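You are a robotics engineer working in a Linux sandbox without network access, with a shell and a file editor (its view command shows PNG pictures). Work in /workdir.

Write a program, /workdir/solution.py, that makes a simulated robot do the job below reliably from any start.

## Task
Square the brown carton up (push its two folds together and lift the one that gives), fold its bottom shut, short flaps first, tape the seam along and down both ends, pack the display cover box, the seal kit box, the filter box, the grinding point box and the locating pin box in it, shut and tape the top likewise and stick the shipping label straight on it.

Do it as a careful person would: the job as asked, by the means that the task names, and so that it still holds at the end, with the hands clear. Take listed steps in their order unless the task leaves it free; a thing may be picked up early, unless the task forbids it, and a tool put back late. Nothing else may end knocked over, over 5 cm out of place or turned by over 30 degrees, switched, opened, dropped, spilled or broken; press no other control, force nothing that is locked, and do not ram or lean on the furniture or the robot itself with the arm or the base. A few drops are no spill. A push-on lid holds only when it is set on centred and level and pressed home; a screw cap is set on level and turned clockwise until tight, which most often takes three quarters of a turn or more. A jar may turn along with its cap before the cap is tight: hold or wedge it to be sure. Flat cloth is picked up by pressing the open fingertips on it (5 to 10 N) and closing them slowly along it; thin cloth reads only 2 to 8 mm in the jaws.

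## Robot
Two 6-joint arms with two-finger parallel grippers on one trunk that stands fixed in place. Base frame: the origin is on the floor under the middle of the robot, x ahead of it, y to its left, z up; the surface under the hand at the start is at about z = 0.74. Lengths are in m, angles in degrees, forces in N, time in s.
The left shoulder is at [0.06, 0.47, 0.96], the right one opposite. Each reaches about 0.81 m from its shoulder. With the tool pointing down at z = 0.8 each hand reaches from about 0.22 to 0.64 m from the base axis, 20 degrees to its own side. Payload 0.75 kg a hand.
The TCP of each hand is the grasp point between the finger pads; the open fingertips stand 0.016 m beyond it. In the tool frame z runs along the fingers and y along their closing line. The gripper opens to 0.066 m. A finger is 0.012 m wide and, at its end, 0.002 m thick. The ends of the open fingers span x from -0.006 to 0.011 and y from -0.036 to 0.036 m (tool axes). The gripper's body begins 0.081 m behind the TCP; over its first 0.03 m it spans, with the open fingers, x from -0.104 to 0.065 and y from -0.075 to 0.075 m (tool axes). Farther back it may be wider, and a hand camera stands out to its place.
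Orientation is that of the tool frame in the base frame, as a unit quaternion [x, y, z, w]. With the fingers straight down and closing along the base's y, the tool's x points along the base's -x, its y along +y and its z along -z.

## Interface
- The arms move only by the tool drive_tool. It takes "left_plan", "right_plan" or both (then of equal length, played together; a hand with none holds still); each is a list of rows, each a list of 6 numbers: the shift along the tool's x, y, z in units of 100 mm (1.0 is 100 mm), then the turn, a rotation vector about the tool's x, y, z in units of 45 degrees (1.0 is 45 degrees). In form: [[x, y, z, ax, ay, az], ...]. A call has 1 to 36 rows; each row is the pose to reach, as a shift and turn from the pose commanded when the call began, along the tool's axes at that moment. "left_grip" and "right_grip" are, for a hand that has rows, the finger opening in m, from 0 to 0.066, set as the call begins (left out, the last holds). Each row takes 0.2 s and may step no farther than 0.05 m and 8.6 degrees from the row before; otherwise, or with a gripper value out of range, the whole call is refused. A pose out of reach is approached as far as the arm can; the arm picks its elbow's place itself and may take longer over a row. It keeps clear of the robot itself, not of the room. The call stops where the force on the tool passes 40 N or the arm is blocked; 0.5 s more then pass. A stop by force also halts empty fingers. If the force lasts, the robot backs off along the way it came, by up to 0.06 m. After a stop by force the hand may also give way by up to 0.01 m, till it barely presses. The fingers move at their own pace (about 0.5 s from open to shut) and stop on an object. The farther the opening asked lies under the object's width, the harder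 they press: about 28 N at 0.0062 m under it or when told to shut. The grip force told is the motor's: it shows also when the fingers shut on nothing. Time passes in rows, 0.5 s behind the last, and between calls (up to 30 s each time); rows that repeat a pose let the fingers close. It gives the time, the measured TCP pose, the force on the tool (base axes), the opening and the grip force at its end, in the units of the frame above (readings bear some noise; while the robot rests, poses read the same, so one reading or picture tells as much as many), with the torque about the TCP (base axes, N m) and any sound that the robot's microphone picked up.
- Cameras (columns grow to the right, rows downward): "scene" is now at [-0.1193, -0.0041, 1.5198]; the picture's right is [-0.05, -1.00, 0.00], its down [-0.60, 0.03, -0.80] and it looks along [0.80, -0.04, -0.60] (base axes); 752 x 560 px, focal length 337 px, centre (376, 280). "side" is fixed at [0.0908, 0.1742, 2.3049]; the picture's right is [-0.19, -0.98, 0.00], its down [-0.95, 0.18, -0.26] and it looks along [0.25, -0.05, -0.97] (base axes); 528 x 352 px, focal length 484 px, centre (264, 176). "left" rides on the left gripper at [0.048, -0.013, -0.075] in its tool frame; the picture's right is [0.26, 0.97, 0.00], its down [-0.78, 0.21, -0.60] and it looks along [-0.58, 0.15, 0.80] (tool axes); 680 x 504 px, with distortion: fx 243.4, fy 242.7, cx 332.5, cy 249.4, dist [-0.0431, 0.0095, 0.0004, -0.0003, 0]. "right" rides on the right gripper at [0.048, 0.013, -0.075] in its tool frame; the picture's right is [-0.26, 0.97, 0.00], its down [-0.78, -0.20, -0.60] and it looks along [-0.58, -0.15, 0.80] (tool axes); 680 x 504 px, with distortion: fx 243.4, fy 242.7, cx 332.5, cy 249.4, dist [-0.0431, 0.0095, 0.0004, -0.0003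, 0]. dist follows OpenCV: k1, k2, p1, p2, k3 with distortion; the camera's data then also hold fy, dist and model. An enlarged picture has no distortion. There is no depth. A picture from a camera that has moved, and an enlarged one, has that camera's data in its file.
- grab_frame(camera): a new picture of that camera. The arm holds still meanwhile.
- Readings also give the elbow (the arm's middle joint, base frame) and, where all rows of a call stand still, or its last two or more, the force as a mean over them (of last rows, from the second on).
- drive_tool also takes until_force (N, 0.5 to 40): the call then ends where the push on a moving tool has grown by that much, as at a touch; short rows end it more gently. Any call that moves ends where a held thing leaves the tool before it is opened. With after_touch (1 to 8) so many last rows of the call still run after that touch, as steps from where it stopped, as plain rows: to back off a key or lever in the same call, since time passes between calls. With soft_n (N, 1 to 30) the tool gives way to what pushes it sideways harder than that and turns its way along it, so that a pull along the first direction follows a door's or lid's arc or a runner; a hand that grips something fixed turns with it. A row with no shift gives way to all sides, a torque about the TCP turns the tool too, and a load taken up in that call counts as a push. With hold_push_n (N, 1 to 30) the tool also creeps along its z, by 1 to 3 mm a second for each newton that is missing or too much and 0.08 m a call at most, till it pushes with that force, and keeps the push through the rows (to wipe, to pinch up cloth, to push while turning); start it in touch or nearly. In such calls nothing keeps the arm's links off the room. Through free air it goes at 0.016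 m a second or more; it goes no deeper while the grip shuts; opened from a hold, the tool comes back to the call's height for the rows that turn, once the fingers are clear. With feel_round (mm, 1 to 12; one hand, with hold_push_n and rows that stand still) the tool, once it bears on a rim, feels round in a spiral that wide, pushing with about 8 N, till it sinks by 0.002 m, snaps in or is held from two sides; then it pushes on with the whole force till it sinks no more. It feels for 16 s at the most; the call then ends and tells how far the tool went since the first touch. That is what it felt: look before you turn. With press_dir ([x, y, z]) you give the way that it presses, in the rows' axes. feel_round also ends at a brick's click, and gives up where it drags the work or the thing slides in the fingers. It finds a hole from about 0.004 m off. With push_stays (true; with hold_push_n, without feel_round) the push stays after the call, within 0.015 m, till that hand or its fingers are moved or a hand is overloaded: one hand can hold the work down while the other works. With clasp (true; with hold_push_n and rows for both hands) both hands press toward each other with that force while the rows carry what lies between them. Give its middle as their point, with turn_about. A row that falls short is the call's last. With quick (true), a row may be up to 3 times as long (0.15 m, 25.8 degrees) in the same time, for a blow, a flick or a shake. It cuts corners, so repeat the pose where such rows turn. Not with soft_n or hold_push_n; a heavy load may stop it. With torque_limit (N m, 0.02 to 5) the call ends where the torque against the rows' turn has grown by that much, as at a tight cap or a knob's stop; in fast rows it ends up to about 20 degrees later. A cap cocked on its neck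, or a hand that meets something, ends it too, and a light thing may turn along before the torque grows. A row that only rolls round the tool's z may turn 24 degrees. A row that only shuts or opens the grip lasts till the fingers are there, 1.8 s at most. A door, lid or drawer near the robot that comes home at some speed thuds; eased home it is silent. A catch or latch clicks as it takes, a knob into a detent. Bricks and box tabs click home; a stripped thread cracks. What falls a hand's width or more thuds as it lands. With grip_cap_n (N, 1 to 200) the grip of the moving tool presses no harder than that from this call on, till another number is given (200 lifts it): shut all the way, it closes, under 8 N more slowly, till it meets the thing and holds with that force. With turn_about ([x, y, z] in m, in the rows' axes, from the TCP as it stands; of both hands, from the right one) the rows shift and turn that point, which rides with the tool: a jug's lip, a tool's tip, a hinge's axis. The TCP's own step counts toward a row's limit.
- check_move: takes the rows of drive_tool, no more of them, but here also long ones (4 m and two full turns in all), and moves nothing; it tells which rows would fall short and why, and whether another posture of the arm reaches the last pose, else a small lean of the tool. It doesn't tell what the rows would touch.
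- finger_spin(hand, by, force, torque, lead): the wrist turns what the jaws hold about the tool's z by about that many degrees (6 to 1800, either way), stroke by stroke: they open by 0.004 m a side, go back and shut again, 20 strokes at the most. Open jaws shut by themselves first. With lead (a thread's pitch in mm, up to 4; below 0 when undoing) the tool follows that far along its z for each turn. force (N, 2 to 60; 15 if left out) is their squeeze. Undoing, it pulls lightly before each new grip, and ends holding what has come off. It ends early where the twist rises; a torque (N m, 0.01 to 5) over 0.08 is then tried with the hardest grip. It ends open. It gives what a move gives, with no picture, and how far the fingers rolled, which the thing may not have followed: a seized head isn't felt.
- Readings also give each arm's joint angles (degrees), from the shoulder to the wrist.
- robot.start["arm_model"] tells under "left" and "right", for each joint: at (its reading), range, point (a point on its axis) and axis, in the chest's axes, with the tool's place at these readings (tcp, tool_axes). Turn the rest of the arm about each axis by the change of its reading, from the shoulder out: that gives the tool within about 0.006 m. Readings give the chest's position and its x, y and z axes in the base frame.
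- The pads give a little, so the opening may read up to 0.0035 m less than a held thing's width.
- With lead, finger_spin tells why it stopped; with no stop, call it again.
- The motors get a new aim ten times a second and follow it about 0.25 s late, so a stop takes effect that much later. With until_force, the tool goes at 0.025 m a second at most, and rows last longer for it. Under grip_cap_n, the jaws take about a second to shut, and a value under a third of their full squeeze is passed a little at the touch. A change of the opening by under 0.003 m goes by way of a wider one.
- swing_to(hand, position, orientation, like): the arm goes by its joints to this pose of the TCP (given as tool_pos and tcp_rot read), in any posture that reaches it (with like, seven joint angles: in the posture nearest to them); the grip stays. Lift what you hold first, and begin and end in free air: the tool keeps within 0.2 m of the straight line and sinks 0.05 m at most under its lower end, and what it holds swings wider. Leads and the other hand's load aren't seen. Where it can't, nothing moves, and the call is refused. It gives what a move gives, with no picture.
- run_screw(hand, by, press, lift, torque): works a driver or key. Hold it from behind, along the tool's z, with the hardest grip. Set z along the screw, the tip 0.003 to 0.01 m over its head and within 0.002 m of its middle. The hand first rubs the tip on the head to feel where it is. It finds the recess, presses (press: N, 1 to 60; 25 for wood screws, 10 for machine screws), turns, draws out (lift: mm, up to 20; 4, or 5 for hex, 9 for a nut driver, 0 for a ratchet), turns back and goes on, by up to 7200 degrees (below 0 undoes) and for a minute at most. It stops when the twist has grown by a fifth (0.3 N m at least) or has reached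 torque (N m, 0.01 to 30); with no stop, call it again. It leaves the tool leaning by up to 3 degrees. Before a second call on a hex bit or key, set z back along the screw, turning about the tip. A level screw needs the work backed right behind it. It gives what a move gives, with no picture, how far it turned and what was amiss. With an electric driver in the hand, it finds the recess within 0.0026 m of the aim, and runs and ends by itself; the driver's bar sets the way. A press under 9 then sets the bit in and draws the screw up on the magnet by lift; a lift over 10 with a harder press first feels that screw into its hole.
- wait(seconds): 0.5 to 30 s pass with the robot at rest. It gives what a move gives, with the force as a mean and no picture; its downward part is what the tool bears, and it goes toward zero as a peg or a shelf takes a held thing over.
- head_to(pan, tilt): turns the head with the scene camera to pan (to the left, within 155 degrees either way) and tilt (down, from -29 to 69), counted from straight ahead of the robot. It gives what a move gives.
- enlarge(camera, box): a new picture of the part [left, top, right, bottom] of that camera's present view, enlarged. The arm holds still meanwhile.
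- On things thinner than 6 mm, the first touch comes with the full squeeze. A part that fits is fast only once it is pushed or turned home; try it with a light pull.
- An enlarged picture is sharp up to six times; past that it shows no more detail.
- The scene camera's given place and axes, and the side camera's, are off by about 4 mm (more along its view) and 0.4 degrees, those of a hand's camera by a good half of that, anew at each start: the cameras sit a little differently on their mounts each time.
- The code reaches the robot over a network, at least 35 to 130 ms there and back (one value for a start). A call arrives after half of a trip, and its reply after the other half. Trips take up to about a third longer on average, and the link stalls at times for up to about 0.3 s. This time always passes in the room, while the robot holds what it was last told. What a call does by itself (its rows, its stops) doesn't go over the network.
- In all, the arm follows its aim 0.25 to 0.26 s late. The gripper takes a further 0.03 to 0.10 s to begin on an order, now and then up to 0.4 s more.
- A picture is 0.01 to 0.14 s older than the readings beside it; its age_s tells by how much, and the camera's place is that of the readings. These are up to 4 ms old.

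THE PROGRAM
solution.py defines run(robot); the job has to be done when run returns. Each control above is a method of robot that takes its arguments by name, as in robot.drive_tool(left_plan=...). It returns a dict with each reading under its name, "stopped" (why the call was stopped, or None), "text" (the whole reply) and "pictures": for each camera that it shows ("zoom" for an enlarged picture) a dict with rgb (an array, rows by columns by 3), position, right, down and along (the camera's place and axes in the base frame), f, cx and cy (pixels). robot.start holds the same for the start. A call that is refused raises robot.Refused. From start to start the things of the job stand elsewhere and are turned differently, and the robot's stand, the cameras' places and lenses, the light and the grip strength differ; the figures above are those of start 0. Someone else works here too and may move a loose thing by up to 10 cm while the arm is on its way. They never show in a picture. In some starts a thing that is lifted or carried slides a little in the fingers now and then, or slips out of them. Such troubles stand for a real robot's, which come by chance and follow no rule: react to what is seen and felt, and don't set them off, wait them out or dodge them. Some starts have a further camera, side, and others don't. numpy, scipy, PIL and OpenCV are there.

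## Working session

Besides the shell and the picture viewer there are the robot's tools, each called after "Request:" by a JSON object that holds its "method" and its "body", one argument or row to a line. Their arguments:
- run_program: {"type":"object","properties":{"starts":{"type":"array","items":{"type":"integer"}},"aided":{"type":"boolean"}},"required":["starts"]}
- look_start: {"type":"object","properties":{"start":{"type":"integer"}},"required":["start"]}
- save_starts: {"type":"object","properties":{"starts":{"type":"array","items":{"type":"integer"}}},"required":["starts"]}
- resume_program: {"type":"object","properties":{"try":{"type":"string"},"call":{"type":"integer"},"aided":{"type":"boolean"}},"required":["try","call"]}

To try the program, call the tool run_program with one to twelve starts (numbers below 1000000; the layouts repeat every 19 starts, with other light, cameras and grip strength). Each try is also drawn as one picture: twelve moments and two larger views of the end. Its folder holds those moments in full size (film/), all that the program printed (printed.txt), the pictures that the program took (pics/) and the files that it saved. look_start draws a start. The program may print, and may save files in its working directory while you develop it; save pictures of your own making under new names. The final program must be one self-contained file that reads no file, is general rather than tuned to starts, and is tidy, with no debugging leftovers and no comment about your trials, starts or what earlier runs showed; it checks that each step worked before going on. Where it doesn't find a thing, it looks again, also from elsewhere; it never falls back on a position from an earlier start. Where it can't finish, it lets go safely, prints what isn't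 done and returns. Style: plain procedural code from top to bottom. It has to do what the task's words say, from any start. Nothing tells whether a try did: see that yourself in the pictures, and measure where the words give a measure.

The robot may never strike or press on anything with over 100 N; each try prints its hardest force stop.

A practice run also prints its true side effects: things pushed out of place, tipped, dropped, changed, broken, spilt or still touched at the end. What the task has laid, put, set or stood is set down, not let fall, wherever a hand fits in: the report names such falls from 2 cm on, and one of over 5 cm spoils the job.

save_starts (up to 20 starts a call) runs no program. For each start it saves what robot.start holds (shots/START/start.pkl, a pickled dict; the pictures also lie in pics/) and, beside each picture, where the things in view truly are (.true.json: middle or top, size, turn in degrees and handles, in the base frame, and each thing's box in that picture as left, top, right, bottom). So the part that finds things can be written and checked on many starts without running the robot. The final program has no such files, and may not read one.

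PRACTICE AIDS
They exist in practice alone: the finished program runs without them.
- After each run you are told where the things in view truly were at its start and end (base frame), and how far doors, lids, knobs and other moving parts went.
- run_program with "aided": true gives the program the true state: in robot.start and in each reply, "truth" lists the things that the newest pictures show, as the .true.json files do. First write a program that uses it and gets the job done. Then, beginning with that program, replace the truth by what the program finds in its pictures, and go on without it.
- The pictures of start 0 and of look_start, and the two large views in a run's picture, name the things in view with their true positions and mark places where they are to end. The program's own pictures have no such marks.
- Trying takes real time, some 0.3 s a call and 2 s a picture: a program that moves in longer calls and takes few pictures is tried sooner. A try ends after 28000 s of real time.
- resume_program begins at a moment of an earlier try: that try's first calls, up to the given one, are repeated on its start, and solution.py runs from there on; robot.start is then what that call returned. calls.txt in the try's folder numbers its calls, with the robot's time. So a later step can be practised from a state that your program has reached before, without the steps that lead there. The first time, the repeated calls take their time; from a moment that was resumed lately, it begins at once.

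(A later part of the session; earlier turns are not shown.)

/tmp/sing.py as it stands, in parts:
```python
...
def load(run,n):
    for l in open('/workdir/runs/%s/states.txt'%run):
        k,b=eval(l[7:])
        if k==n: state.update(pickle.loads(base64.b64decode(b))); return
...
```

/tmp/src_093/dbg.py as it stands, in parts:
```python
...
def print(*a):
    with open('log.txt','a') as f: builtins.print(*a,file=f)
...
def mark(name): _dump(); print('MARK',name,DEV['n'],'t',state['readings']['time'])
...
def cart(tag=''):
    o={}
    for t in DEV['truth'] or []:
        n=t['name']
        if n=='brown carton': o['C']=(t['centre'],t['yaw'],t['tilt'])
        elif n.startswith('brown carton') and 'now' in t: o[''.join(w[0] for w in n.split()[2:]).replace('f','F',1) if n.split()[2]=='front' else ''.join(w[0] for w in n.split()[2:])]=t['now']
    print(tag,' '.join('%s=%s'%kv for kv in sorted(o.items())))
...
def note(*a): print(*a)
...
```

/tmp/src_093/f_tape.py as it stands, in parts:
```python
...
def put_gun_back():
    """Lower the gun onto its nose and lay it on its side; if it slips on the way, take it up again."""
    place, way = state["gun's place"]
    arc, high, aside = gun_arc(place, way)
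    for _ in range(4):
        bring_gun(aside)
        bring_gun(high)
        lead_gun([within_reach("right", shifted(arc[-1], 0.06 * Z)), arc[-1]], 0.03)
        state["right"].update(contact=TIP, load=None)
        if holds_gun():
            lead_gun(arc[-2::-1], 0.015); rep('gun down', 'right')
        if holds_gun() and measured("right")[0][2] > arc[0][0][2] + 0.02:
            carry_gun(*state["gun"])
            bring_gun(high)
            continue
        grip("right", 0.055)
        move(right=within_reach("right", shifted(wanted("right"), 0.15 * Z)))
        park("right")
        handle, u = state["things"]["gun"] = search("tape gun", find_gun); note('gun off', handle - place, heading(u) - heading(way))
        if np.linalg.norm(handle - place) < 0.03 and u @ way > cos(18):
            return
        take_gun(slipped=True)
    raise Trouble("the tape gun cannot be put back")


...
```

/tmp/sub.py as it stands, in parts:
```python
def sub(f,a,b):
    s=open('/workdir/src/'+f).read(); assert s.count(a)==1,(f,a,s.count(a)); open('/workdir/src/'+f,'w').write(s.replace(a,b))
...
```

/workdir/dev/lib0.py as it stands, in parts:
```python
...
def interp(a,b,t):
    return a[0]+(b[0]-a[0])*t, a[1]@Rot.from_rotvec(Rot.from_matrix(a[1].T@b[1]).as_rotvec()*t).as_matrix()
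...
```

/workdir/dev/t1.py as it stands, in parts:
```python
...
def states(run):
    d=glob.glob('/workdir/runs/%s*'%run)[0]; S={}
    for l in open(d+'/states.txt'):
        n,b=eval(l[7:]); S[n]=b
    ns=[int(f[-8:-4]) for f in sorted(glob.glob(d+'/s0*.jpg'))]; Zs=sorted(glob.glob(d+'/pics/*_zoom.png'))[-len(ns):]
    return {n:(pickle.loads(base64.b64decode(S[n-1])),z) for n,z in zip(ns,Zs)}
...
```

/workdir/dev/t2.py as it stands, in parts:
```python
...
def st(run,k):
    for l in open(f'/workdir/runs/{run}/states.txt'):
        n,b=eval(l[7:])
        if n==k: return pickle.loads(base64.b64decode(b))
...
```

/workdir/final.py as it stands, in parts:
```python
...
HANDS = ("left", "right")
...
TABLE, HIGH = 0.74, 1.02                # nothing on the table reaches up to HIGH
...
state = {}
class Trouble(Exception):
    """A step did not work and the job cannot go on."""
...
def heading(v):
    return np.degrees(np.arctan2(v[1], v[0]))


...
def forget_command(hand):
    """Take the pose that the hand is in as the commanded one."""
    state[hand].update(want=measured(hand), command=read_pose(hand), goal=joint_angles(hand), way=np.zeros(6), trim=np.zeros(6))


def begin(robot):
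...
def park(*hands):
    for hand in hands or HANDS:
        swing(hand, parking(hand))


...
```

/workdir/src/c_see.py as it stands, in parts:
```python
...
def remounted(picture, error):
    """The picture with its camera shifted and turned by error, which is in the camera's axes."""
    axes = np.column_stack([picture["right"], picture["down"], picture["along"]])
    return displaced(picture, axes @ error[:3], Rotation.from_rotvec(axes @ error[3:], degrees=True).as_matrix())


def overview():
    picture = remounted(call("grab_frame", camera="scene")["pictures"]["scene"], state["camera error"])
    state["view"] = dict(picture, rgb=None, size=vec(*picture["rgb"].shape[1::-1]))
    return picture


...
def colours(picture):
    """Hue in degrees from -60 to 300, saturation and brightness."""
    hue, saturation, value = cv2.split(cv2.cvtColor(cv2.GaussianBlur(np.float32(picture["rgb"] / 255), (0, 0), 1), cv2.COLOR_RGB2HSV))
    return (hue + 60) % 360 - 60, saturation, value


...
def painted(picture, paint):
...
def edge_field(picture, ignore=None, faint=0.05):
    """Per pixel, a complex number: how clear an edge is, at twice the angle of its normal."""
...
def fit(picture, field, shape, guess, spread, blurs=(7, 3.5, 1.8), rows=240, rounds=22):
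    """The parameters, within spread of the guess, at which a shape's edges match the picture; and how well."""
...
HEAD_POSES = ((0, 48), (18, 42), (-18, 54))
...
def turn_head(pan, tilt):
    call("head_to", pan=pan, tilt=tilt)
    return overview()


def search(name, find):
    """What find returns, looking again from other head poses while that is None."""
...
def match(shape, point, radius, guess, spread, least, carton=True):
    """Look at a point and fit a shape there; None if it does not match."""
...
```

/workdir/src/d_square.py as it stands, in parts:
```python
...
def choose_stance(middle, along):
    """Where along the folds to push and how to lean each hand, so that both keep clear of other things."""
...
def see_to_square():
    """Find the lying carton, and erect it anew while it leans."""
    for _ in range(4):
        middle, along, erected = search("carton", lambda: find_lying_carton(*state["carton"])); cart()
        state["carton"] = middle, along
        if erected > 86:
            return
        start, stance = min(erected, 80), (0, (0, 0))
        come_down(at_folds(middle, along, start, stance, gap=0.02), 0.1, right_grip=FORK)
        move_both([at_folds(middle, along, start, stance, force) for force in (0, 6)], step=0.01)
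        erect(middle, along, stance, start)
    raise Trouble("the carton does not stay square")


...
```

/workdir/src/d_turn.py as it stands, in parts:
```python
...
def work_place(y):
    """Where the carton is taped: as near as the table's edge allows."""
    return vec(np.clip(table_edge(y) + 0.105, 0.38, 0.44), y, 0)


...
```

```bash
cd /workdir; ./mk.sh; tail -45 runs/093_start109/calls.txt | cut -c1-200 | paste - - - ; ls runs/093_start109/film runs/093_start106/film | tr '\n' ' '; grep -n "def find_lying_carton" -B22 -A32 src/c_see.py
```

```text
0
445 640.5 s drive_tool	446 640.5 s enlarge	447 642.2 s drive_tool
448 642.3 s enlarge	449 644.4 s drive_tool	450 644.5 s enlarge
451 646.2 s drive_tool	452 646.2 s enlarge	453 647.9 s drive_tool
454 648.0 s enlarge	455 649.8 s drive_tool	456 649.8 s enlarge
457 651.6 s drive_tool	458 651.6 s enlarge	459 653.5 s drive_tool
460 653.6 s enlarge	461 656.0 s drive_tool	462 657.2 s drive_tool
463 658.6 s drive_tool	464 660.0 s drive_tool	465 665.7 s drive_tool
466 667.9 s drive_tool	467 668.0 s enlarge	468 668.6 s enlarge
469 671.8 s drive_tool	470 672.6 s swing_to	471 676.7 s drive_tool
472 677.5 s swing_to	473 679.3 s drive_tool	474 680.1 s drive_tool
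475 681.7 s drive_tool	476 684.4 s swing_to	477 684.5 s grab_frame
478 685.9 s head_to	479 685.9 s grab_frame	480 686.0 s grab_frame
481 687.6 s head_to	482 687.6 s grab_frame	483 687.8 s grab_frame
484 689.1 s head_to	485 689.2 s grab_frame	486 690.8 s drive_tool
487 691.6 s drive_tool	488 693.5 s swing_to	489 694.4 s swing_to
runs/093_start106/film: 00_0s.png 01_11s.png 02_29s.png 03_39s.png 04_54s.png 05_61s.png 06_74s.png 07_84s.png 08_96s.png 09_107s.png 10_134s.png 11_142s.png  runs/093_start109/film: 00_0s.png 01_40s.png 02_63s.png 03_123s.png 04_186s.png 05_290s.png 06_384s.png 07_476s.png 08_556s.png 09_684s.png 10_686s.png 11_694s.png 380-    light = np.log(np.float32(picture["rgb"][..., 0]) + 20)
381-    dark = np.minimum(cv2.morphologyEx(light, cv2.MORPH_BLACKHAT, np.ones((1, 11))), 0.5) * ~painted(picture, "white")
382-    dark = cv2.remap(cv2.GaussianBlur(dark, (0, 0), 1.5), np.float32(project(picture, grid) - 0.5), None, cv2.INTER_LINEAR)
383-    found = []
384-    for yaw in range(-124, -55, 2):
385-        def seen(spots):
386-            steps = np.round(np.outer(spots, level(yaw + 90)[:2]) / 0.002).astype(int)
387-            return np.mean([np.roll(dark, -step, axis=(0, 1)) for step in steps], axis=0)
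388-        slot, between = np.linspace(0.055, 0.115, 9), np.linspace(-0.04, 0.04, 9)
389-        merit = np.minimum(seen(slot), seen(-slot)) - 0.7 * seen(between)
390-        found.append((merit.max(), *(grid.reshape(-1, 3)[merit.argmax()] - 0.041 * level(yaw))[:2], yaw))
391-    note('slots', np.round(max(found), 3))
392-    return max(found)[1:]
393-
394-
395-def find_flat_carton():
396-    rough = find_slots(look_at(vec(0.42, 0.05, TABLE), 0.3))
397-    middle = vec(*rough[:2], TABLE) + WIDTH / 2 * level(rough[2])
398-    found = match(flat_carton, middle, 0.2, rough, (0.012, 0.008, 3), 0.1)
399-    return None if found is None else (vec(*found[:2], 0), level(found[2]))
400-
401-
402:def find_lying_carton(middle, along):
403-    """The middle and heading of the wall that it lies on, and how far it is erected; or None."""
404-    for erected, spread, least in ((92, (0.03, 0.045, 10, 9), 0.19), (70, (0.07, 0.11, 18, 60), 0.17)):
405-        found = match(lying_carton, middle + (TABLE + 0.06) * Z, 0.24, (*middle[:2], heading(along), erected), spread, least)
406-        if found is not None and abs(found[3] - erected) < 0.9 * spread[3]:
407-            return vec(*found[:2], 0), level(found[2]), found[3]
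408-    return None
409-
410-
411-def match_carton(flaps, leeway, wide=False):
412-    """Look at the standing carton and note its middle and heading. Returns the angles of the upper flaps, or None."""
413-    (centre, along), (radius, place, turn, least) = state["carton"], (0.28, 0.12, 35, 0.18) if wide else (0.19, 0.025, 12, 0.165)
414-    found = match(standing_carton(state["bottom up"]), centre + (top_height() - 0.03) * Z, radius,
415-                  (*centre[:2], heading(along), 0, *flaps), (place, place, turn, 10, *[leeway] * 4), least)
416-    if found is None:
417-        return None
418-    state["carton"] = vec(*found[:2], 0), level(found[2] + found[3] / 3)
419-    return list(found[4:])
420-
421-
422-def find_carton(flaps, leeway=25):
423-    return search("carton", lambda: match_carton(flaps, leeway) or match_carton(flaps, leeway, wide=True))
424-
425-
426-def top_height():
427-    return TABLE + HEIGHT + state["bottom up"] * LONG_FLAP
428-
429-
430-# ---------------------------------------------------------------- finding the tape gun
431-# Gun axes: u from the handle to the roller, v toward the roll's side, w along the roller.
432-
433-ROLL, ROLL_RADIUS, CORE_RADIUS, TAPE_WIDTH = vec(0.127, 0.022, 0), 0.054, 0.0375, 0.048
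434-ROLLER, ROLLER_RADIUS = vec(0.232, -0.037, 0), 0.012
```

Request:
{"method": "run_program", "body": {
  "starts": [106,109],
  "aided": true
}}

```text
start 106: the program ran to its end; ended at 729 s after 527 calls; force stops 0; side effects: none; picture: runs/094_start106/film.png
truly, at the start (base frame, m): brown carton middle [0.39, 0.129, 0.742], turned -109.0 degrees; display cover box middle [0.257, 0.438, 0.752], turned -25.0 degrees; brown carton inside top [0.348, 0.144, 0.818], turned -109.0 degrees; seal kit box middle [0.412, 0.317, 0.752], turned -158.0 degrees; filter box middle [0.385, 0.464, 0.758], turned 51.0 degrees; grinding point box middle [0.244, 0.567, 0.751], turned 132.0 degrees; locating pin box middle [0.292, -0.447, 0.754], turned -122.0 degrees; shipping label middle [0.5, 0.37, 0.815], turned -90.0 degrees; brown carton back bottom flap middle [0.257, 0.017, 0.751], turned to 0.0 degrees (shut 90.0, open 0.0); brown carton back wall middle [0.341, -0.012, 0.751], turned to 178.0 degrees (shut 90.0, open 0.0); brown carton back top flap middle [0.424, -0.042, 0.751], turned to 0.0 degrees (shut 90.0, open 0.0); brown carton front bottom flap middle [0.306, 0.159, 0.742], turned to 0.0 degrees (shut 90.0, open 0.0); brown carton left bottom flap middle [0.322, 0.191, 0.748], turned to 0.0 degrees (shut 90.0, open 0.0); brown carton left wall middle [0.402, 0.162, 0.748], turned to 2.0 degrees (shut 90.0, open 0.0); brown carton front top flap middle [0.474, 0.1, 0.742], turned to 0.0 degrees (shut 90.0, open 0.0); brown carton left top flap middle [0.482, 0.134, 0.748], turned to 0.0 degrees (shut 90.0, open 0.0)
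truly, at the end (base frame, m): brown carton middle [0.356, -0.064, 0.792], turned 159.0 degrees; display cover box middle [0.39, 0.016, 0.757], turned -110.0 degrees; seal kit box middle [0.451, 0.0, 0.76], turned 159.0 degrees; filter box middle [0.397, 0.045, 0.787], turned 69.0 degrees; grinding point box middle [0.325, 0.048, 0.758], turned 69.0 degrees; shipping label middle [0.394, 0.038, 0.845], turned -111.0 degrees; label feeder middle [0.526, 0.37, 0.777], turned -90.0 degrees; red tape gun middle [0.4, -0.272, 0.769], turned 11.0 degrees
truly, parts that move: brown carton back bottom flap turns from 90 (shut) to 0 (open) degrees: 0 at the start, 0 to 90.4 on the way, 90 at the end; brown carton back wall turns from 90 (shut) to 0 (open) degrees: 178 at the start, 45 to 178 on the way, 92.2 at the end; brown carton back top flap turns from 90 (shut) to 0 (open) degrees: 0 at the start, -116.2 to 90.4 on the way, 90.3 at the end; brown carton front bottom flap turns from 90 (shut) to 0 (open) degrees: 0 at the start, -0.2 to 90.4 on the way, 90 at the end; brown carton left bottom flap turns from 90 (shut) to 0 (open) degrees: 0 at the start, 0 to 148.3 on the way, 89.7 at the end; brown carton left wall turns from 90 (shut) to 0 (open) degrees: 2 at the start, 2 to 95.3 on the way, 87.8 at the end; brown carton front top flap turns from 90 (shut) to 0 (open) degrees: 0 at the start, -116.7 to 90.6 on the way, 90.3 at the end; brown carton left top flap turns from 90 (shut) to 0 (open) degrees: 0 at the start, 0 to 150.8 on the way, 91.5 at the end

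start 109: the program ran to its end; ended at 290 s after 211 calls; force stops 0; side effects: none; picture: runs/094_start109/film.png
truly, at the start (base frame, m): brown carton middle [0.465, 0.125, 0.742], turned -90.0 degrees; display cover box middle [0.48, 0.433, 0.752], turned -44.0 degrees; brown carton inside top [0.42, 0.125, 0.818], turned -90.0 degrees; seal kit box middle [0.522, 0.284, 0.752], turned -87.0 degrees; filter box middle [0.339, 0.564, 0.758], turned 50.0 degrees; grinding point box middle [0.378, 0.313, 0.751], turned 41.0 degrees; locating pin box middle [0.401, -0.451, 0.754], turned -22.0 degrees; shipping label middle [0.6, 0.37, 0.815], turned -90.0 degrees; brown carton back bottom flap middle [0.376, -0.025, 0.751], turned to 0.0 degrees (shut 90.0, open 0.0); brown carton front bottom flap middle [0.376, 0.125, 0.742], turned to 0.0 degrees (shut 90.0, open 0.0); brown carton back wall middle [0.465, -0.025, 0.751], turned to 178.0 degrees (shut 90.0, open 0.0); brown carton left bottom flap middle [0.38, 0.16, 0.748], turned to 0.0 degrees (shut 90.0, open 0.0); brown carton left wall middle [0.465, 0.16, 0.748], turned to 2.0 degrees (shut 90.0, open 0.0); brown carton back top flap middle [0.554, -0.025, 0.751], turned to 0.0 degrees (shut 90.0, open 0.0); brown carton front top flap middle [0.554, 0.125, 0.742], turned to 0.0 degrees (shut 90.0, open 0.0); brown carton left top flap middle [0.55, 0.16, 0.748], turned to 0.0 degrees (shut 90.0, open 0.0)
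truly, at the end (base frame, m): brown carton middle [0.35, -0.095, 0.866], turned -28.0 degrees; display cover box middle [0.48, 0.433, 0.752], turned -44.0 degrees; brown carton inside top [0.386, -0.027, 0.911], turned -28.0 degrees; seal kit box middle [0.522, 0.284, 0.752], turned -87.0 degrees; filter box middle [0.339, 0.564, 0.758], turned 50.0 degrees; grinding point box middle [0.378, 0.313, 0.751], turned 41.0 degrees; locating pin box middle [0.401, -0.451, 0.754], turned -22.0 degrees; shipping label middle [0.6, 0.37, 0.815], turned -90.0 degrees; label feeder middle [0.626, 0.37, 0.777], turned -90.0 degrees; red tape gun middle [0.417, -0.197, 0.767], turned -2.0 degrees
truly, parts that move: brown carton back bottom flap turns from 90 (shut) to 0 (open) degrees: 0 at the start, 0 to 90.3 on the way, 53.3 at the end; brown carton front bottom flap turns from 90 (shut) to 0 (open) degrees: 0 at the start, 0 to 90.4 on the way, 53.3 at the end; brown carton back wall turns from 90 (shut) to 0 (open) degrees: 178 at the start, 45 to 178 on the way, 92.5 at the end; brown carton left bottom flap turns from 90 (shut) to 0 (open) degrees: 0 at the start, 0 to 148.2 on the way, 89.9 at the end; brown carton left wall turns from 90 (shut) to 0 (open) degrees: 2 at the start, 2 to 135 on the way, 87.5 at the end; brown carton back top flap turns from 90 (shut) to 0 (open) degrees: 0 at the start, -3.5 to 1.1 on the way, -2.8 at the end; brown carton front top flap turns from 90 (shut) to 0 (open) degrees: 0 at the start, 0 to 2.2 on the way, 2.2 at the end; brown carton left top flap turns from 90 (shut) to 0 (open) degrees: 0 at the start, 0 to 0 on the way, -0 at the end
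```

```bash
cd /workdir; grep -vE "^(gun \[|block|asides|match)" runs/094_start109/log.txt | awk '/MARK shutting the bottom/{f=1} f' | cut -c1-220 | tail -60; echo; grep -vE "^(gun \[|block|asides)" runs/094_start106/log.txt | awk '/MARK finding/{f=1} /MARK squaring/{f=0} f' | cut -c1-200
```

```text
MARK shutting the bottom 183 t 255.7
 C=([0.349, -0.098, 0.866], -27.0, 90) Fbf=90.3 bbf=90.3 btf=-3.3 bw=92.4 lbf=90.2 ltf=-0.0 lw=87.6 rbf=90.5
hub off [0.011 0.126]
STOP 193 drive_tool stopped in row 5 (right hand): the held thing left the tool; the commanded pose is now the measured one
  SHORT 193 ['stopped in row 5 (right hand): the held thing left the tool; the commanded pose is now the measured one']
Stopped: the tape gun is not to be seen. Not done: taping the bottom, packing, shutting the top, taping the top, labelling.

MARK finding the things 68 t 60.6
 C=([0.39, 0.129, 0.742], -109.0, 0)
slots [   0.398    0.394    0.127 -110.   ]
match [   0.3908    0.1246 -109.8075] 0.213
stance (np.float64(27.82032200752291), (-0.03, (30, -15)))
table l tip [0.405 0.247 0.743] err [ 0. -5.  4.] rot [-0.5 -0.4 -0.7] F [-8.  4. 11.] w 0.0 q [  17.   31.  129.  104.   32. -109.]
table r tip [ 0.278 -0.106  0.749] err [1. 1. 6.] rot [0.3 0.  0. ] F [ -4. -10.  18.] w 0.0307 q [ 48.  30. 116.  48.  29.  28.]
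rise 0.0023084720209634825
hinge l tip [0.405 0.245 0.746] err [ 0. -1.  1.] rot [ 0.1 -0.2 -0.1] F [ 4. -1. -6.] w 0.0 q [  18.   30.  129.  103.   32. -108.]
hinge r tip [ 0.277 -0.103  0.757] err [-2.  1.  0.] rot [0.3 0.2 0.2] F [ 3.  3. -3.] w 0.03 q [ 48.  29. 116.  46.  30.  31.]
touch l tip [0.4   0.227 0.747] err [2. 1. 2.] rot [ 0.  -0.5  0.4] F [6. 4. 0.] w 0.0 q [  21.   30.  129.  109.   30. -110.]
touch r tip [ 0.275 -0.105  0.755] err [-3. -1. -1.] rot [0.1 0.5 0.3] F [ 1.  0. -1.] w 0.0307 q [ 48.  29. 116.  46.  30.  31.]
pinch l tip [0.396 0.23  0.743] err [-2. -5.  2.] rot [ 0.2 -0.5 -1.2] F [2. 5. 6.] w 0.0 q [  21.   30.  129.  107.   30. -109.]
pinch r tip [ 0.277 -0.102  0.757] err [-1.  1.  1.] rot [0.5 0.1 0.3] F [-3. -9. -1.] w 0.0318 q [ 48.  29. 116.  47.  30.  31.]
12 -1
14 0
17 2
26 6
36 15
82 l tip [0.353 0.106 0.751] err [ 3. -2.  5.] rot [-0.4 -0.3  0. ] F [-4. 10.  5.] w 0.0 q [ 39.  34. 113.  72.  28. -25.]
82 r tip [ 0.345 -0.115  0.903] err [-5.  7.  3.] rot [0.8 0.1 0.5] F [-6. -5.  5.] w 0.03 q [ 40.  12. 108.  35.  44.  17.]
133 l tip [0.351 0.209 0.947] err [1. 1. 1.] rot [ 0.1 -0.1  0.1] F [ 0. -1. -4.] w 0.0 q [ 25.  -0. 117.  40.  54.   3.]
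133 r tip [ 0.357 -0.007  0.86 ] err [ 7. -8. -1.] rot [-0.8  0.1 -0.7] F [-5. -8. 10.] w 0.03 q [50. 30. 88. 28. 42. 33.]
 C=([0.381, -0.013, 0.742], -88.0, 0) Fbf=0.1 Ftf=0.1 bbf=0.0 btf=0.0 bw=45.0 rbf=-0.0 rtf=-0.0 rw=135.0
88 l tip [0.353 0.209 0.95 ] err [3. 1. 4.] rot [-0.1 -0.6  0.3] F [ 1. -1. -2.] w 0.0 q [ 25.  -0. 117.  40.  54.   4.]
88 r tip [ 0.349 -0.105  0.903] err [-1.  2.  2.] rot [ 0.4 -0.1 -0. ] F [4. 5. 2.] w 0.0297 q [ 41.  14. 106.  33.  44.  20.]
 C=([0.38, -0.018, 0.742], -88.0, 0) Fbf=0.1 bbf=0.0 btf=0.0 bw=84.8 lbf=-0.0 lw=95.2 rbf=-0.0 rw=95.2
match [  0.3771  -0.0216 -88.6343  91.9056] 0.286
 C=([0.38, -0.018, 0.742], -88.0, 0) bbf=0.0 bw=87.8 lbf=-0.0 ltf=-0.0 lw=92.2 rbf=-0.0 rtf=-0.0 rw=92.2
```

View /workdir/runs/094_start109/film.png

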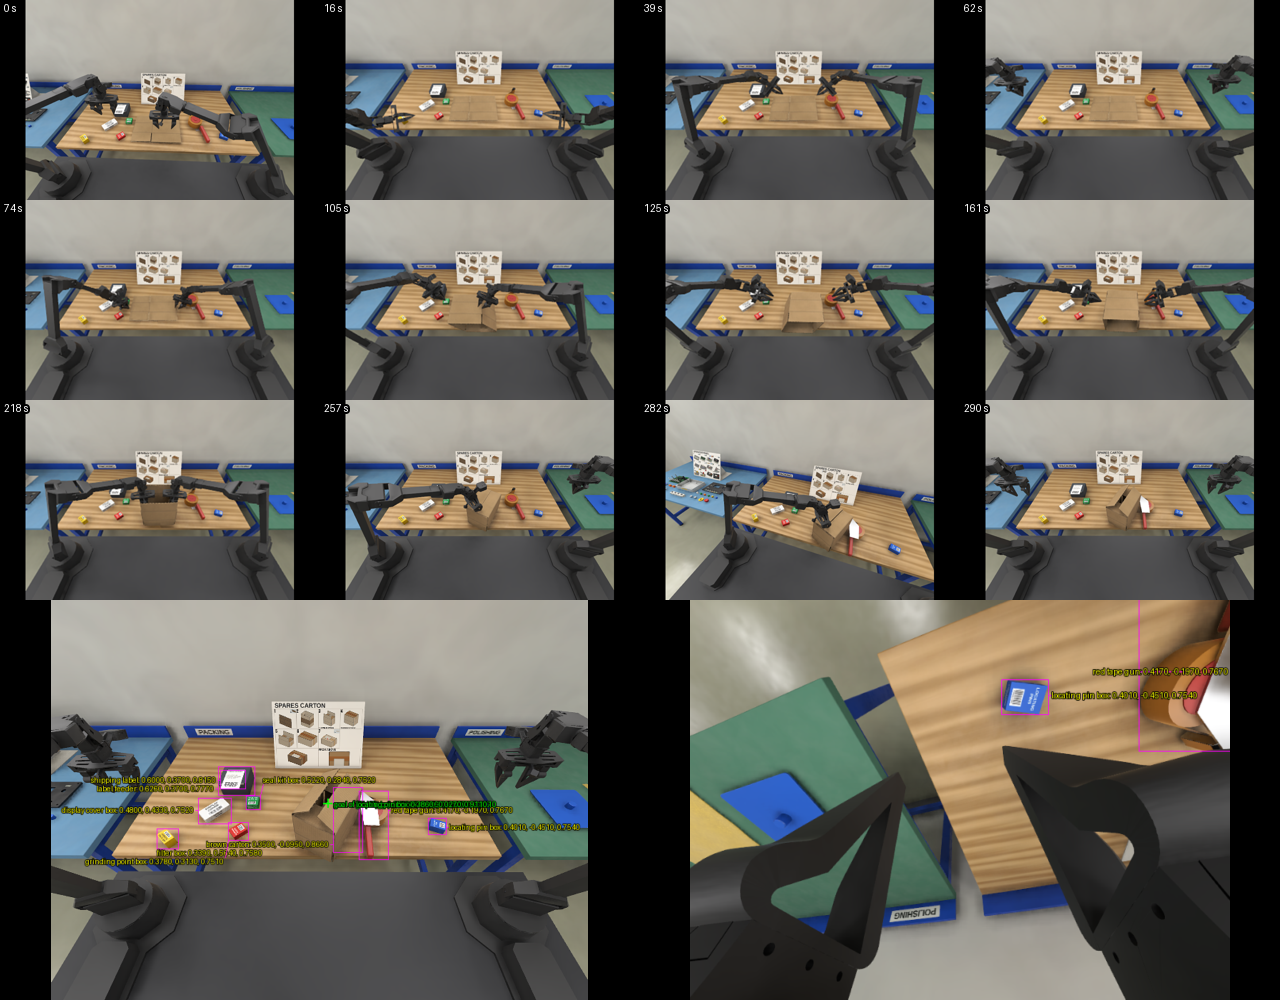

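```bash
cd /workdir; cat > /tmp/st3.py <<'E'
import sys,pickle,base64,numpy as np
np.set_printoptions(precision=3,suppress=True)
run=sys.argv[1]; a,b=map(int,sys.argv[2:4])
calls={int(l.split()[0]):l.split()[3] for l in open('/workdir/runs/%s/calls.txt'%run) if l[0].isdigit() and len(l.split())>3}
for l in open('/workdir/runs/%s/states.txt'%run):
    k,s=eval(l[7:])
    if a<=k<=b:
        r=pickle.loads(base64.b64decode(s))['readings']
        print(k,calls.get(k),r['time'],np.array(r['right_tool_pos']),'w',r['right_grip_width'],'f',r['right_finger_force'],np.array(r['right_force']),r.get('heard'),(r.get('stopped') or '')[:50])
E
python3 /tmp/st3.py 094_start109 186 200; grep -l "held thing left" runs/0[89]*/log.txt | tr '\n' ' '; for r in 092_start82 092_start71; do grep -E "^STOP|gun off|heard" runs/$r/log.txt | grep -v snap | cut -c1-120; done; python3 /tmp/st3.py 092_start82 240 247;  python3 /tmp/st3.py 092_start82 290 297; grep -E "^(12|14|17|26|36) |^82 |^133|^88|stance|rise|^match|C=" runs/094_start109/log.txt | head -40 | cut -c1-170
```

```text
186 enlarge 257.2 [ 0.37  -0.555  1.018] w 0.0 f 25.9 [ 5.8 -2.9  1.4] None 
187 swing_to 261.4 [ 0.451 -0.296  0.863] w 0.0 f 25.6 [-4.5 -2.8 -0.1] None 
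188 drive_tool 262.5 [ 0.451 -0.296  0.862] w 0.0547 f 0.0 [-5.7 -2.   0. ] None 
189 enlarge 262.5 [ 0.451 -0.296  0.862] w 0.0547 f 0.0 [-5.7 -2.   0. ] None 
190 drive_tool 263.9 [ 0.449 -0.298  0.762] w 0.0547 f 0.1 [1.4 1.1 1.5] None 
191 drive_tool 267.1 [ 0.448 -0.298  0.76 ] w 0.0219 f 10.1 [-3.3 -0.8  3.9] None 
192 drive_tool 270.2 [ 0.506 -0.284  0.904] w 0.0219 f 10.8 [-7.9 -2.5 -4.9] None 
193 drive_tool 272.2 [ 0.453 -0.294  1.039] w 0.0 f 25.5 [-2.4 -1.4 -1.6] None stopped in row 5 (right hand): the held thing left
194 swing_to 273.0 [ 0.452 -0.294  1.038] w 0.0 f 25.7 [6.9 3.  2.3] None 
195 drive_tool 276.6 [ 0.45  -0.295  1.038] w 0.0 f 25.5 [ 2.7  1.7 -0.7] None 
196 swing_to 277.5 [ 0.449 -0.296  1.034] w 0.0 f 26.0 [-5.4 -1.5 -1. ] None 
197 drive_tool 278.6 [ 0.45  -0.296  1.131] w 0.0547 f 0.1 [-8.9 -3.1 -4.7] None 
198 swing_to 280.4 [ 0.371 -0.555  1.019] w 0.0547 f 0.0 [ 6.1 -1.1  0.6] None 
199 grab_frame 280.4 [ 0.371 -0.555  1.019] w 0.0547 f 0.0 [ 6.1 -1.1  0.6] None 
200 head_to 281.8 [ 0.371 -0.555  1.019] w 0.0547 f 0.0 [ 6.  -0.1  1.5] None 
runs/080_start19/log.txt runs/080_start20/log.txt runs/082_start7/log.txt runs/083_start13/log.txt runs/083_start18/log.txt runs/089_start44/log.txt runs/089_start47/log.txt runs/089_start51/log.txt runs/092_start82/log.txt runs/094_start109/log.txt gun off [0.0069 0.0034 0.    ] -1.3670181888521213
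STOP 244 drive_tool stopped in row 4 (right hand): the held thing left the tool; the commanded pose is now the measured 
STOP 294 drive_tool stopped in row 12 (right hand): the held thing left the tool; the commanded pose is now the measured
gun off [-0.0016 -0.0013  0.    ] -2.0576573614326836
gun off [0.0058 0.0021 0.    ] -0.8238248104742887
gun off [0.0298 0.0015 0.    ] -0.9708333689188446
gun off [0.0067 0.0027 0.    ] -1.894681825231169
gun off [ 0.0124 -0.0828  0.    ] 16.48118170729842
gun off [0.0113 0.0032 0.    ] -1.4102583756425275
gun off [0.0075 0.0022 0.    ] -1.760912783991115
240 enlarge 317.7 [ 0.459 -0.304  0.86 ] w 0.0547 f 0.2 [-3.6 -2.9  1.5] snap 
241 drive_tool 319.0 [ 0.458 -0.306  0.761] w 0.0547 f 0.1 [ 1.8 -0.1  2. ] snap 
242 drive_tool 319.7 [ 0.457 -0.304  0.76 ] w 0.0547 f 0.1 [-1.2 -1.5  2.2] snap 
243 drive_tool 323.1 [ 0.457 -0.302  0.76 ] w 0.0266 f 9.4 [-3.3 -3.2  4. ] snap 
244 drive_tool 324.3 [ 0.466 -0.298  0.794] w 0.022 f 9.4 [ 0.3 -0.8  7.2] snap stopped in row 4 (right hand): the held thing left
245 drive_tool 326.7 [ 0.516 -0.291  0.905] w 0.022 f 9.8 [-8.4 -3.  -4.5] snap 
246 drive_tool 328.3 [ 0.459 -0.303  1.032] w 0.0216 f 32.1 [ 0.6  0.3 -7. ] snap 
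247 drive_tool 331.9 [ 0.459 -0.301  1.036] w 0.0216 f 31.8 [ 7.1  1.8 -4. ] snap 
290 swing_to 389.2 [ 0.452 -0.304  1.03 ] w 0.0216 f 30.4 [-6.5 -3.3 -6.2] snap 
291 drive_tool 392.8 [ 0.453 -0.303  1.03 ] w 0.0216 f 30.7 [-2.  -0.9 -4.1] snap 
292 swing_to 393.6 [ 0.453 -0.302  1.029] w 0.0216 f 30.0 [ 8.5  3.1 -1.2] snap 
293 drive_tool 395.3 [ 0.509 -0.292  0.905] w 0.0216 f 31.0 [-0.3  0.6  0.9] snap 
294 drive_tool 398.2 [ 0.456 -0.304  0.809] w 0.0 f 23.5 [-2.1 -1.  -2.7] snap stopped in row 12 (right hand): the held thing lef
295 drive_tool 399.0 [ 0.46  -0.303  0.815] w 0.0547 f 0.1 [-0.7 -0.5 -3.8] snap 
296 drive_tool 400.6 [ 0.458 -0.302  0.971] w 0.0547 f 0.0 [-0.6  0.9 -2.9] snap 
297 swing_to 403.2 [ 0.355 -0.556  1.016] w 0.0547 f 0.1 [ 5.5 -1.6  0.5] snap 
match [-0.0028  0.0018  0.      0.      0.      5.7075] 0.468
 C=([0.465, 0.125, 0.742], -90.0, 0)
match [  0.4721   0.1162 -91.0408] 0.237
stance (np.float64(4.191527801763941), (-0.015, (10, 0)))
rise 0.0009104675719053502
12 0
14 2
17 3
26 8
36 16
82 l tip [0.363 0.103 0.749] err [-2. -6.  3.] rot [-0.5 -0.3 -0.4] F [-5.  7.  2.] w 0.0 q [ 38.  35. 110.  70.  29. -24.]
82 r tip [ 0.363 -0.119  0.903] err [-2.  4.  4.] rot [ 0.6 -0.6  0.3] F [6. 0. 3.] w 0.0301 q [ 38.  14. 106.  34.  45.  17.]
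133 l tip [0.367 0.211 0.945] err [ 2.  3. -1.] rot [ 0.1 -0.2  0.2] F [ 0. -0. -4.] w 0.0 q [ 24.   2. 115.  40.  55.   2.]
133 r tip [ 0.373 -0.006  0.861] err [ 8. -7.  0.] rot [-0.4 -0.3 -0.5] F [-6. -9. 10.] w 0.0298 q [48. 32. 85. 28. 43. 32.]
 C=([0.377, -0.011, 0.742], -91.0, 0) Fbf=0.1 Ftf=0.3 bbf=0.0 btf=0.0 bw=45.0 rbf=-0.0 rtf=-0.0 rw=135.0
88 l tip [0.369 0.211 0.948] err [3. 3. 2.] rot [-0.1 -0.6  0.3] F [ 0. -1. -2.] w 0.0 q [ 23.   2. 114.  40.  55.   2.]
88 r tip [ 0.363 -0.104  0.904] err [-2.  3.  3.] rot [0.3 0.2 0.2] F [3. 5. 2.] w 0.0298 q [ 40.  16. 103.  33.  46.  20.]
 C=([0.375, -0.017, 0.742], -91.0, 0) bbf=0.0 btf=0.0 bw=84.5 lbf=-0.0 ltf=-0.0 lw=95.5 rbf=-0.0 rw=95.5
match [  0.3772  -0.0237 -92.0464  92.5134] 0.295
 C=([0.375, -0.017, 0.742], -91.0, 0) btf=0.0 bw=87.8 lbf=-0.0 ltf=-0.0 lw=92.2 rbf=-0.0 rtf=-0.0 rw=92.2
 C=([0.375, -0.017, 0.742], -91.0, 0) btf=0.0 bw=87.8 lbf=-0.0 ltf=-0.0 lw=92.2 rbf=-0.0 rtf=-0.0 rw=92.2
 C=([0.377, 0.0, 0.745], -91.0, 0) bbf=0.0 bw=103.4 lbf=-0.0 ltf=-0.0 lw=76.6 rbf=-0.0 rtf=-0.0 rw=76.6
match [  0.38    -0.0217 -92.4815  83.    ] 0.268
match [  0.3965  -0.0504 -90.7824  84.2663] 0.2
match [  0.3689  -0.0272 -92.7939  83.0033] 0.218
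match [  0.3742   0.009  -92.1473  68.8457] 0.266
 C=([0.372, 0.014, 0.742], -92.0, 0) btf=0.0 bw=111.3 lbf=-0.0 ltf=-0.0 lw=68.7 rbf=-0.0 rtf=-0.0 rw=68.7
82 l tip [0.381 0.104 0.75 ] err [ 1. -4.  4.] rot [-0.4 -0.5 -0.3] F [-5. 10.  5.] w 0.0 q [ 36.  36. 107.  66.  31. -21.]
82 r tip [ 0.375 -0.116  0.903] err [-5.  7.  4.] rot [ 0.5 -0.2  0.5] F [-6. -7.  7.] w 0.0301 q [ 37.  16. 102.  33.  47.  17.]
133 l tip [0.382 0.209 0.942] err [ 2.  1. -4.] rot [0.2 0.  0.3] F [ 1. -0. -4.] w 0.0 q [ 23.   5. 111.  40.  55.   2.]
133 r tip [ 0.392 -0.011  0.861] err [ 11. -11.   0.] rot [-0.5 -0.3 -0.9] F [-5. -9. 10.] w 0.0299 q [47. 33. 82. 28. 45. 31.]
 C=([0.379, -0.014, 0.742], -92.0, 0) Fbf=0.1 Ftf=0.8 bbf=0.0 btf=0.0 bw=45.0 rbf=-0.0 rtf=-0.0 rw=135.0
88 l tip [0.383 0.209 0.945] err [ 3.  1. -1.] rot [-0.  -0.3  0.3] F [ 2. -0. -2.] w 0.0 q [ 23.   5. 111.  40.  55.   2.]
88 r tip [ 0.378 -0.105  0.904] err [-2.  2.  3.] rot [0.2 0.2 0.2] F [4. 4. 2.] w 0.0298 q [ 38.  17. 100.  33.  48.  19.]
 C=([0.379, -0.019, 0.742], -92.0, 0) bbf=0.0 btf=0.0 bw=83.9 lbf=-0.0 ltf=-0.0 lw=96.1 rbf=-0.0 rw=96.1
match [  0.381   -0.0257 -93.3676  92.9383] 0.301
 C=([0.379, -0.019, 0.742], -92.0, 0) btf=0.0 bw=87.5 lbf=-0.0 ltf=-0.0 lw=92.5 rbf=-0.0 rtf=-0.0 rw=92.5
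 C=([0.38, -0.028, 0.743], -92.0, 0) bbf=0.0 bw=84.1 lbf=-0.0 ltf=-0.0 lw=95.9 rbf=-0.0 rtf=-0.0 rw=95.9
match [  0.3823  -0.0347 -93.7894  95.846 ] 0.299
match [  0.3811  -0.037  -93.1705  92.2975] 0.305
```

```bash
cd /workdir; cat dev/t2.py | head -40; grep -n "^def match(" -A26 src/c_see.py; grep -n "^def search" -A16 src/c_see.py; grep -n "^def lying_carton" -A22 src/c_see.py; ls runs/093_start106/pics | grep 126
```

```text
exec(open('/workdir/dev/t1.py').read())
import base64
def st(run,k):
    for l in open(f'/workdir/runs/{run}/states.txt'):
        n,b=eval(l[7:])
        if n==k: return pickle.loads(base64.b64decode(b))
def zoom(run,n):
    d='/workdir/runs/'+run
    en=[int(l.split()[0]) for l in open(d+'/calls.txt') if l.split()[-1]=='enlarge']
    Zs=dict(zip(en,sorted(glob.glob(d+'/pics/*_zoom.png'),key=lambda f:int(f.split('/')[-1].split('_')[0]))))
    return load(Zs[n])
368:def match(shape, point, radius, guess, spread, least, carton=True):
369-    """Look at a point and fit a shape there; None if it does not match."""
370-    picture = look_at(point, radius)
371-    ignore = arm_pixels(picture) | (carton & ndimage.binary_dilation(painted(picture, "white"), iterations=6))
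372-    found, merit = fit(picture, edge_field(picture, ignore), shape, guess, spread)
373-    note('match', found, round(merit, 3)); sketch(picture, shape, found)
374-    return found if merit > least else None
375-
376-
377-def find_slots(picture):
378-    """The flat carton's place and heading, roughly, from the two dark slots between its flaps."""
379-    grid = np.stack([*np.mgrid[0.1:0.8:0.002, -0.2:0.35:0.002], np.full((350, 275), TABLE + 0.008)], axis=-1)
380-    light = np.log(np.float32(picture["rgb"][..., 0]) + 20)
381-    dark = np.minimum(cv2.morphologyEx(light, cv2.MORPH_BLACKHAT, np.ones((1, 11))), 0.5) * ~painted(picture, "white")
382-    dark = cv2.remap(cv2.GaussianBlur(dark, (0, 0), 1.5), np.float32(project(picture, grid) - 0.5), None, cv2.INTER_LINEAR)
383-    found = []
384-    for yaw in range(-124, -55, 2):
385-        def seen(spots):
386-            steps = np.round(np.outer(spots, level(yaw + 90)[:2]) / 0.002).astype(int)
387-            return np.mean([np.roll(dark, -step, axis=(0, 1)) for step in steps], axis=0)
388-        slot, between = np.linspace(0.055, 0.115, 9), np.linspace(-0.04, 0.04, 9)
389-        merit = np.minimum(seen(slot), seen(-slot)) - 0.7 * seen(between)
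390-        found.append((merit.max(), *(grid.reshape(-1, 3)[merit.argmax()] - 0.041 * level(yaw))[:2], yaw))
391-    note('slots', np.round(max(found), 3))
392-    return max(found)[1:]
393-
394-
178:def search(name, find):
179-    """What find returns, looking again from other head poses while that is None."""
180-    found = find()
181-    if found is None:
182-        for head in HEAD_POSES[1:]:
183-            turn_head(*head)
184-            found = find()
185-            if found is not None:
186-                break
187-        turn_head(*HEAD_POSES[0])
188-    if found is None:
189-        raise Trouble(f"the {name} is not to be seen")
190-    return found
191-
192-
193-def tip_pixel(picture, hand):
194-    """Where the picture shows the dark wedge of the shut fingers end, or None."""
350:def lying_carton(rows):
351-    """Parameters: the middle of the wall that it lies on, that wall's heading, and how far it is erected."""
352-    x, y, yaw, erected = rows.T[..., None]
353-    along = levels(yaw)
354-    across = cos(erected) * along + sin(erected) * Z
355-    middle = x * X + y * Y + (TABLE + CARD / 2) * Z + (WIDTH - CARD) / 2 * across
356-    return outlined(carton_panels(middle, along, across, np.cross(along, Z), (0, 0, 0, 0)))
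357-
358-
359-def standing_carton(on_flaps):
360-    """Parameters: the middle, the heading, how far it is out of square, and the upper flaps' angles."""
361-    def shape(rows):
362-        x, y, yaw, skew, *flaps = rows.T[..., None]
363-        middle = x * X + y * Y + (TABLE + HEIGHT / 2 + on_flaps * LONG_FLAP) * Z
364-        return outlined(carton_panels(middle, levels(yaw), levels(yaw + 90 + skew), Z + 0 * x, flaps, on_flaps))
365-    return shape
366-
367-
368-def match(shape, point, radius, guess, spread, least, carton=True):
369-    """Look at a point and fit a shape there; None if it does not match."""
370-    picture = look_at(point, radius)
371-    ignore = arm_pixels(picture) | (carton & ndimage.binary_dilation(painted(picture, "white"), iterations=6))
372-    found, merit = fit(picture, edge_field(picture, ignore), shape, guess, spread)
126_zoom.json
126_zoom.png
```

View /workdir/runs/093_start106/pics/126_zoom.png

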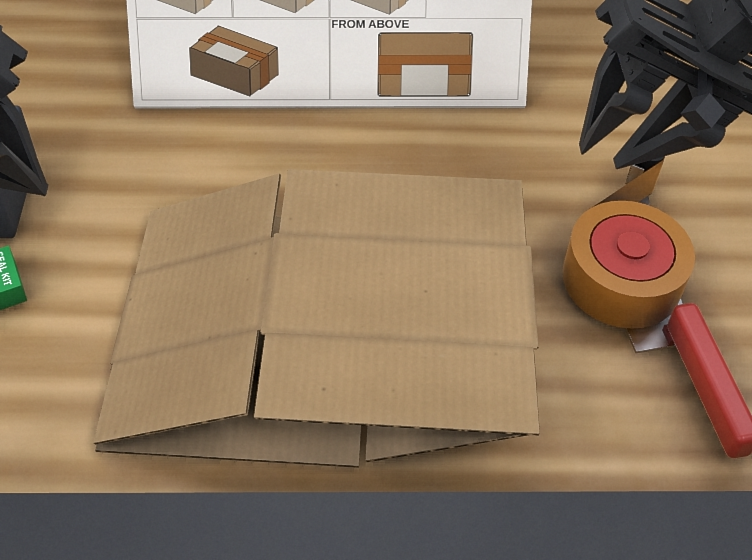

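```bash
cd /workdir; cat dev/t1.py | head -30; cat > /tmp/t106.py <<'E'
exec(open('/workdir/dev/t2.py').read())
import time
s=st('094_start106',100); state.update(s)
for f in ('126','127','130','131','134','135'):
    pic=remounted(load('/workdir/runs/093_start106/pics/%s_zoom.png'%f),s['camera error'])
    ignore = ndimage.binary_dilation(painted(pic, "white"), iterations=6)|(colours(pic)[2]<0.25)&False
    field=edge_field(pic,ignore)
    for g,sp in (((0.37,-0.035,-90,70),(0.07,0.11,18,60)),((0.37,0.065,-90,30),(0.06,0.08,16,18))):
        t=time.time(); print(f,g[3],*fit(pic,field,lying_carton,g,sp),round(time.time()-t,1))
E
python3 /tmp/t106.py
```

```text
import sys,time,glob; sys.path.insert(0,'/workdir/dev')
from util import load
exec(''.join(open(f).read() for f in sorted(glob.glob('/workdir/src/[a-z]_*.py'))))
np.set_printoptions(precision=4,suppress=True,linewidth=200)
from PIL import Image
def draw(pic,shape,p,col=(0,255,255),im=None):
    im=pic['rgb'].copy() if im is None else im
    e,q=shape(np.array([p],float)); P=spread_along(e[0],20); v=in_sight(pic['position'],P,q[0])
    for u in project(pic,P[v]): cv2.circle(im,(int(u[0]-0.5),int(u[1]-0.5)),0,col,-1)
    return im
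def mont(ims,cols=3,s=0.8,out='/tmp/a.png'):
    ims=[cv2.resize(i,None,fx=s,fy=s,interpolation=cv2.INTER_AREA) for i in ims]; h=max(i.shape[0] for i in ims); w=max(i.shape[1] for i in ims)
    M=np.zeros((h*(-(-len(ims)//cols)),w*cols,3),np.uint8)
    for k,i in enumerate(ims): M[k//cols*h:k//cols*h+i.shape[0],k%cols*w:k%cols*w+i.shape[1]]=i
    Image.fromarray(M).save(out)
def L(run,n): return load(glob.glob('/workdir/runs/%03d_*/pics/%03d_*.png'%(run,n))[0])
import json
def truth(path):
    return {x['name']:x for x in json.load(open(path))['things']}
def shot(i):
    T={}
    for c in ('side','left','right','scene'):
        for f in glob.glob(f'/workdir/shots/{i}/pics/000_{c}.true.json'): T.update(truth(f))
    return load(f'/workdir/shots/{i}/pics/000_scene.png'),T
import pickle
def data(d):
    out={}
    with open(d+'/data.pkl','rb') as f:
        while True:
            try: tag,pic,rd,tr=pickle.load(f)
126 70 [  0.3264  -0.0412 -94.0982  82.3864] 0.15626877412313925 0.5
126 30 [  0.3724   0.0816 -94.4199  28.5822] 0.23410772345567418 0.5
127 70 [  0.3263  -0.0411 -94.1239  82.3944] 0.15490198969849256 0.5
127 30 [  0.3724   0.0815 -94.4567  28.5642] 0.23292651104824863 0.5
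130 70 [  0.3239  -0.0445 -94.0859  84.7599] 0.15474782109157595 0.5
130 30 [  0.3712   0.0816 -94.2726  28.2385] 0.22850665235517242 0.4
131 70 [  0.3627  -0.0543 -96.415   28.1439] 0.1205542527963261 0.4
131 30 [  0.3712   0.0815 -94.284   28.2673] 0.22900658949058467 0.5
134 70 [  0.3635  -0.0409 -96.5779  30.2585] 0.1387194920031664 0.5
134 30 [  0.3732   0.0825 -94.2382  28.216 ] 0.2291626495075904 0.5
135 70 [  0.3285  -0.0383 -94.2209  80.4212] 0.155991400348392 0.5
135 30 [  0.3732   0.0824 -94.2653  28.2746] 0.22792132461251513 0.5
```

```bash
cd /workdir; python3 - <<'E'
exec(open('/tmp/sub.py').read())
sub('c_see.py','''    for erected, spread, least in ((92, (0.03, 0.045, 10, 9), 0.19), (70, (0.07, 0.11, 18, 60), 0.17)):
        found = match(lying_carton, middle + (TABLE + 0.06) * Z, 0.24, (*middle[:2], heading(along), erected), spread, least)
''','''    square, fallen, leaning = (92, 0, (0.03, 0.045, 10, 9), 0.19), (30, 0.07, (0.06, 0.09, 16, 20), 0.19), (70, 0, (0.07, 0.11, 18, 60), 0.17)
    for erected, slid, spread, least in (square, fallen, leaning):
        guess = (*(middle - slid * along)[:2], heading(along), erected)
        found = match(lying_carton, middle + (TABLE + 0.06) * Z, 0.24, guess, spread, least)
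''')
sub('c_see.py','''    square, fallen, leaning = (92, 0, (0.03, 0.045, 10, 9), 0.19), (30, 0.07, (0.06, 0.09, 16, 20), 0.19), (70, 0, (0.07, 0.11, 18, 60), 0.17)
    for erected, slid, spread, least in (square, fallen, leaning):
''','''    for erected, slid, spread, least in ((92, 0, (0.03, 0.045, 10, 9), 0.19), (30, 0.07, (0.06, 0.09, 16, 20), 0.19),
                                         (70, 0, (0.07, 0.11, 18, 60), 0.17)):
''')
sub('d_square.py','''        start, stance = min(erected, 80), (0, (0, 0))
''','''        start, stance = min(erected, 80), choose_stance(middle, along) if erected < 45 else (0, (0, 0))
''')
sub('d_square.py','''for force in (0, 6)], step=0.01)''','''for force in (0, np.interp(start, (26, 50), (14, 6)))], step=0.01)''')
sub('f_tape.py','''        handle, u = state["things"]["gun"] = search("tape gun", find_gun); note('gun off', handle - place, heading(u) - heading(way))
''','''        try:
            handle, u = state["things"]["gun"] = search("tape gun", find_gun); note('gun off', handle - place, heading(u) - heading(way))
        except Trouble:
            break
''')
sub('f_tape.py','''    raise Trouble("the tape gun cannot be put back")''','''    print("The tape gun does not lie as it did.")''')
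E
cat > dev/e.py <<'E'
def run(robot):
    begin(robot)
    state['readings'].update({k:v for k,v in robot.start.items() if k!='pictures'})
    for h in HANDS: forget_command(h)
    turn_head(*HEAD_POSES[0]); park()
    state['carton']=(work_place(-0.005)-0.03*Y,-Y)
    see_to_square(); cart(); mark('done')
E
./mk.sh 094_start106 100; grep -n "^def turn_head" -A8 src/c_see.py
python3 - <<'E'
import cv2,numpy as np,glob
ims=[]
for s in (101,105,111,113,104,99,112,100,95,96):
    P=sorted(glob.glob('/workdir/runs/093_start%d/pics/*_zoom.png'%s),key=lambda f:int(f.split('/')[-1].split('_')[0]))
    im=cv2.resize(cv2.imread(P[-1]),(376,280),interpolation=cv2.INTER_AREA); cv2.putText(im,str(s),(5,25),0,0.8,(255,255,255),2); ims.append(im)
ims+=[0*ims[0]]*2
cv2.imwrite('/tmp/a.png',np.vstack([np.hstack(ims[i:i+4]) for i in (0,4,8)]))
E
```

```text
1
173:def turn_head(pan, tilt):
174-    call("head_to", pan=pan, tilt=tilt)
175-    return overview()
176-
177-
178-def search(name, find):
179-    """What find returns, looking again from other head poses while that is None."""
180-    found = find()
181-    if found is None:
```

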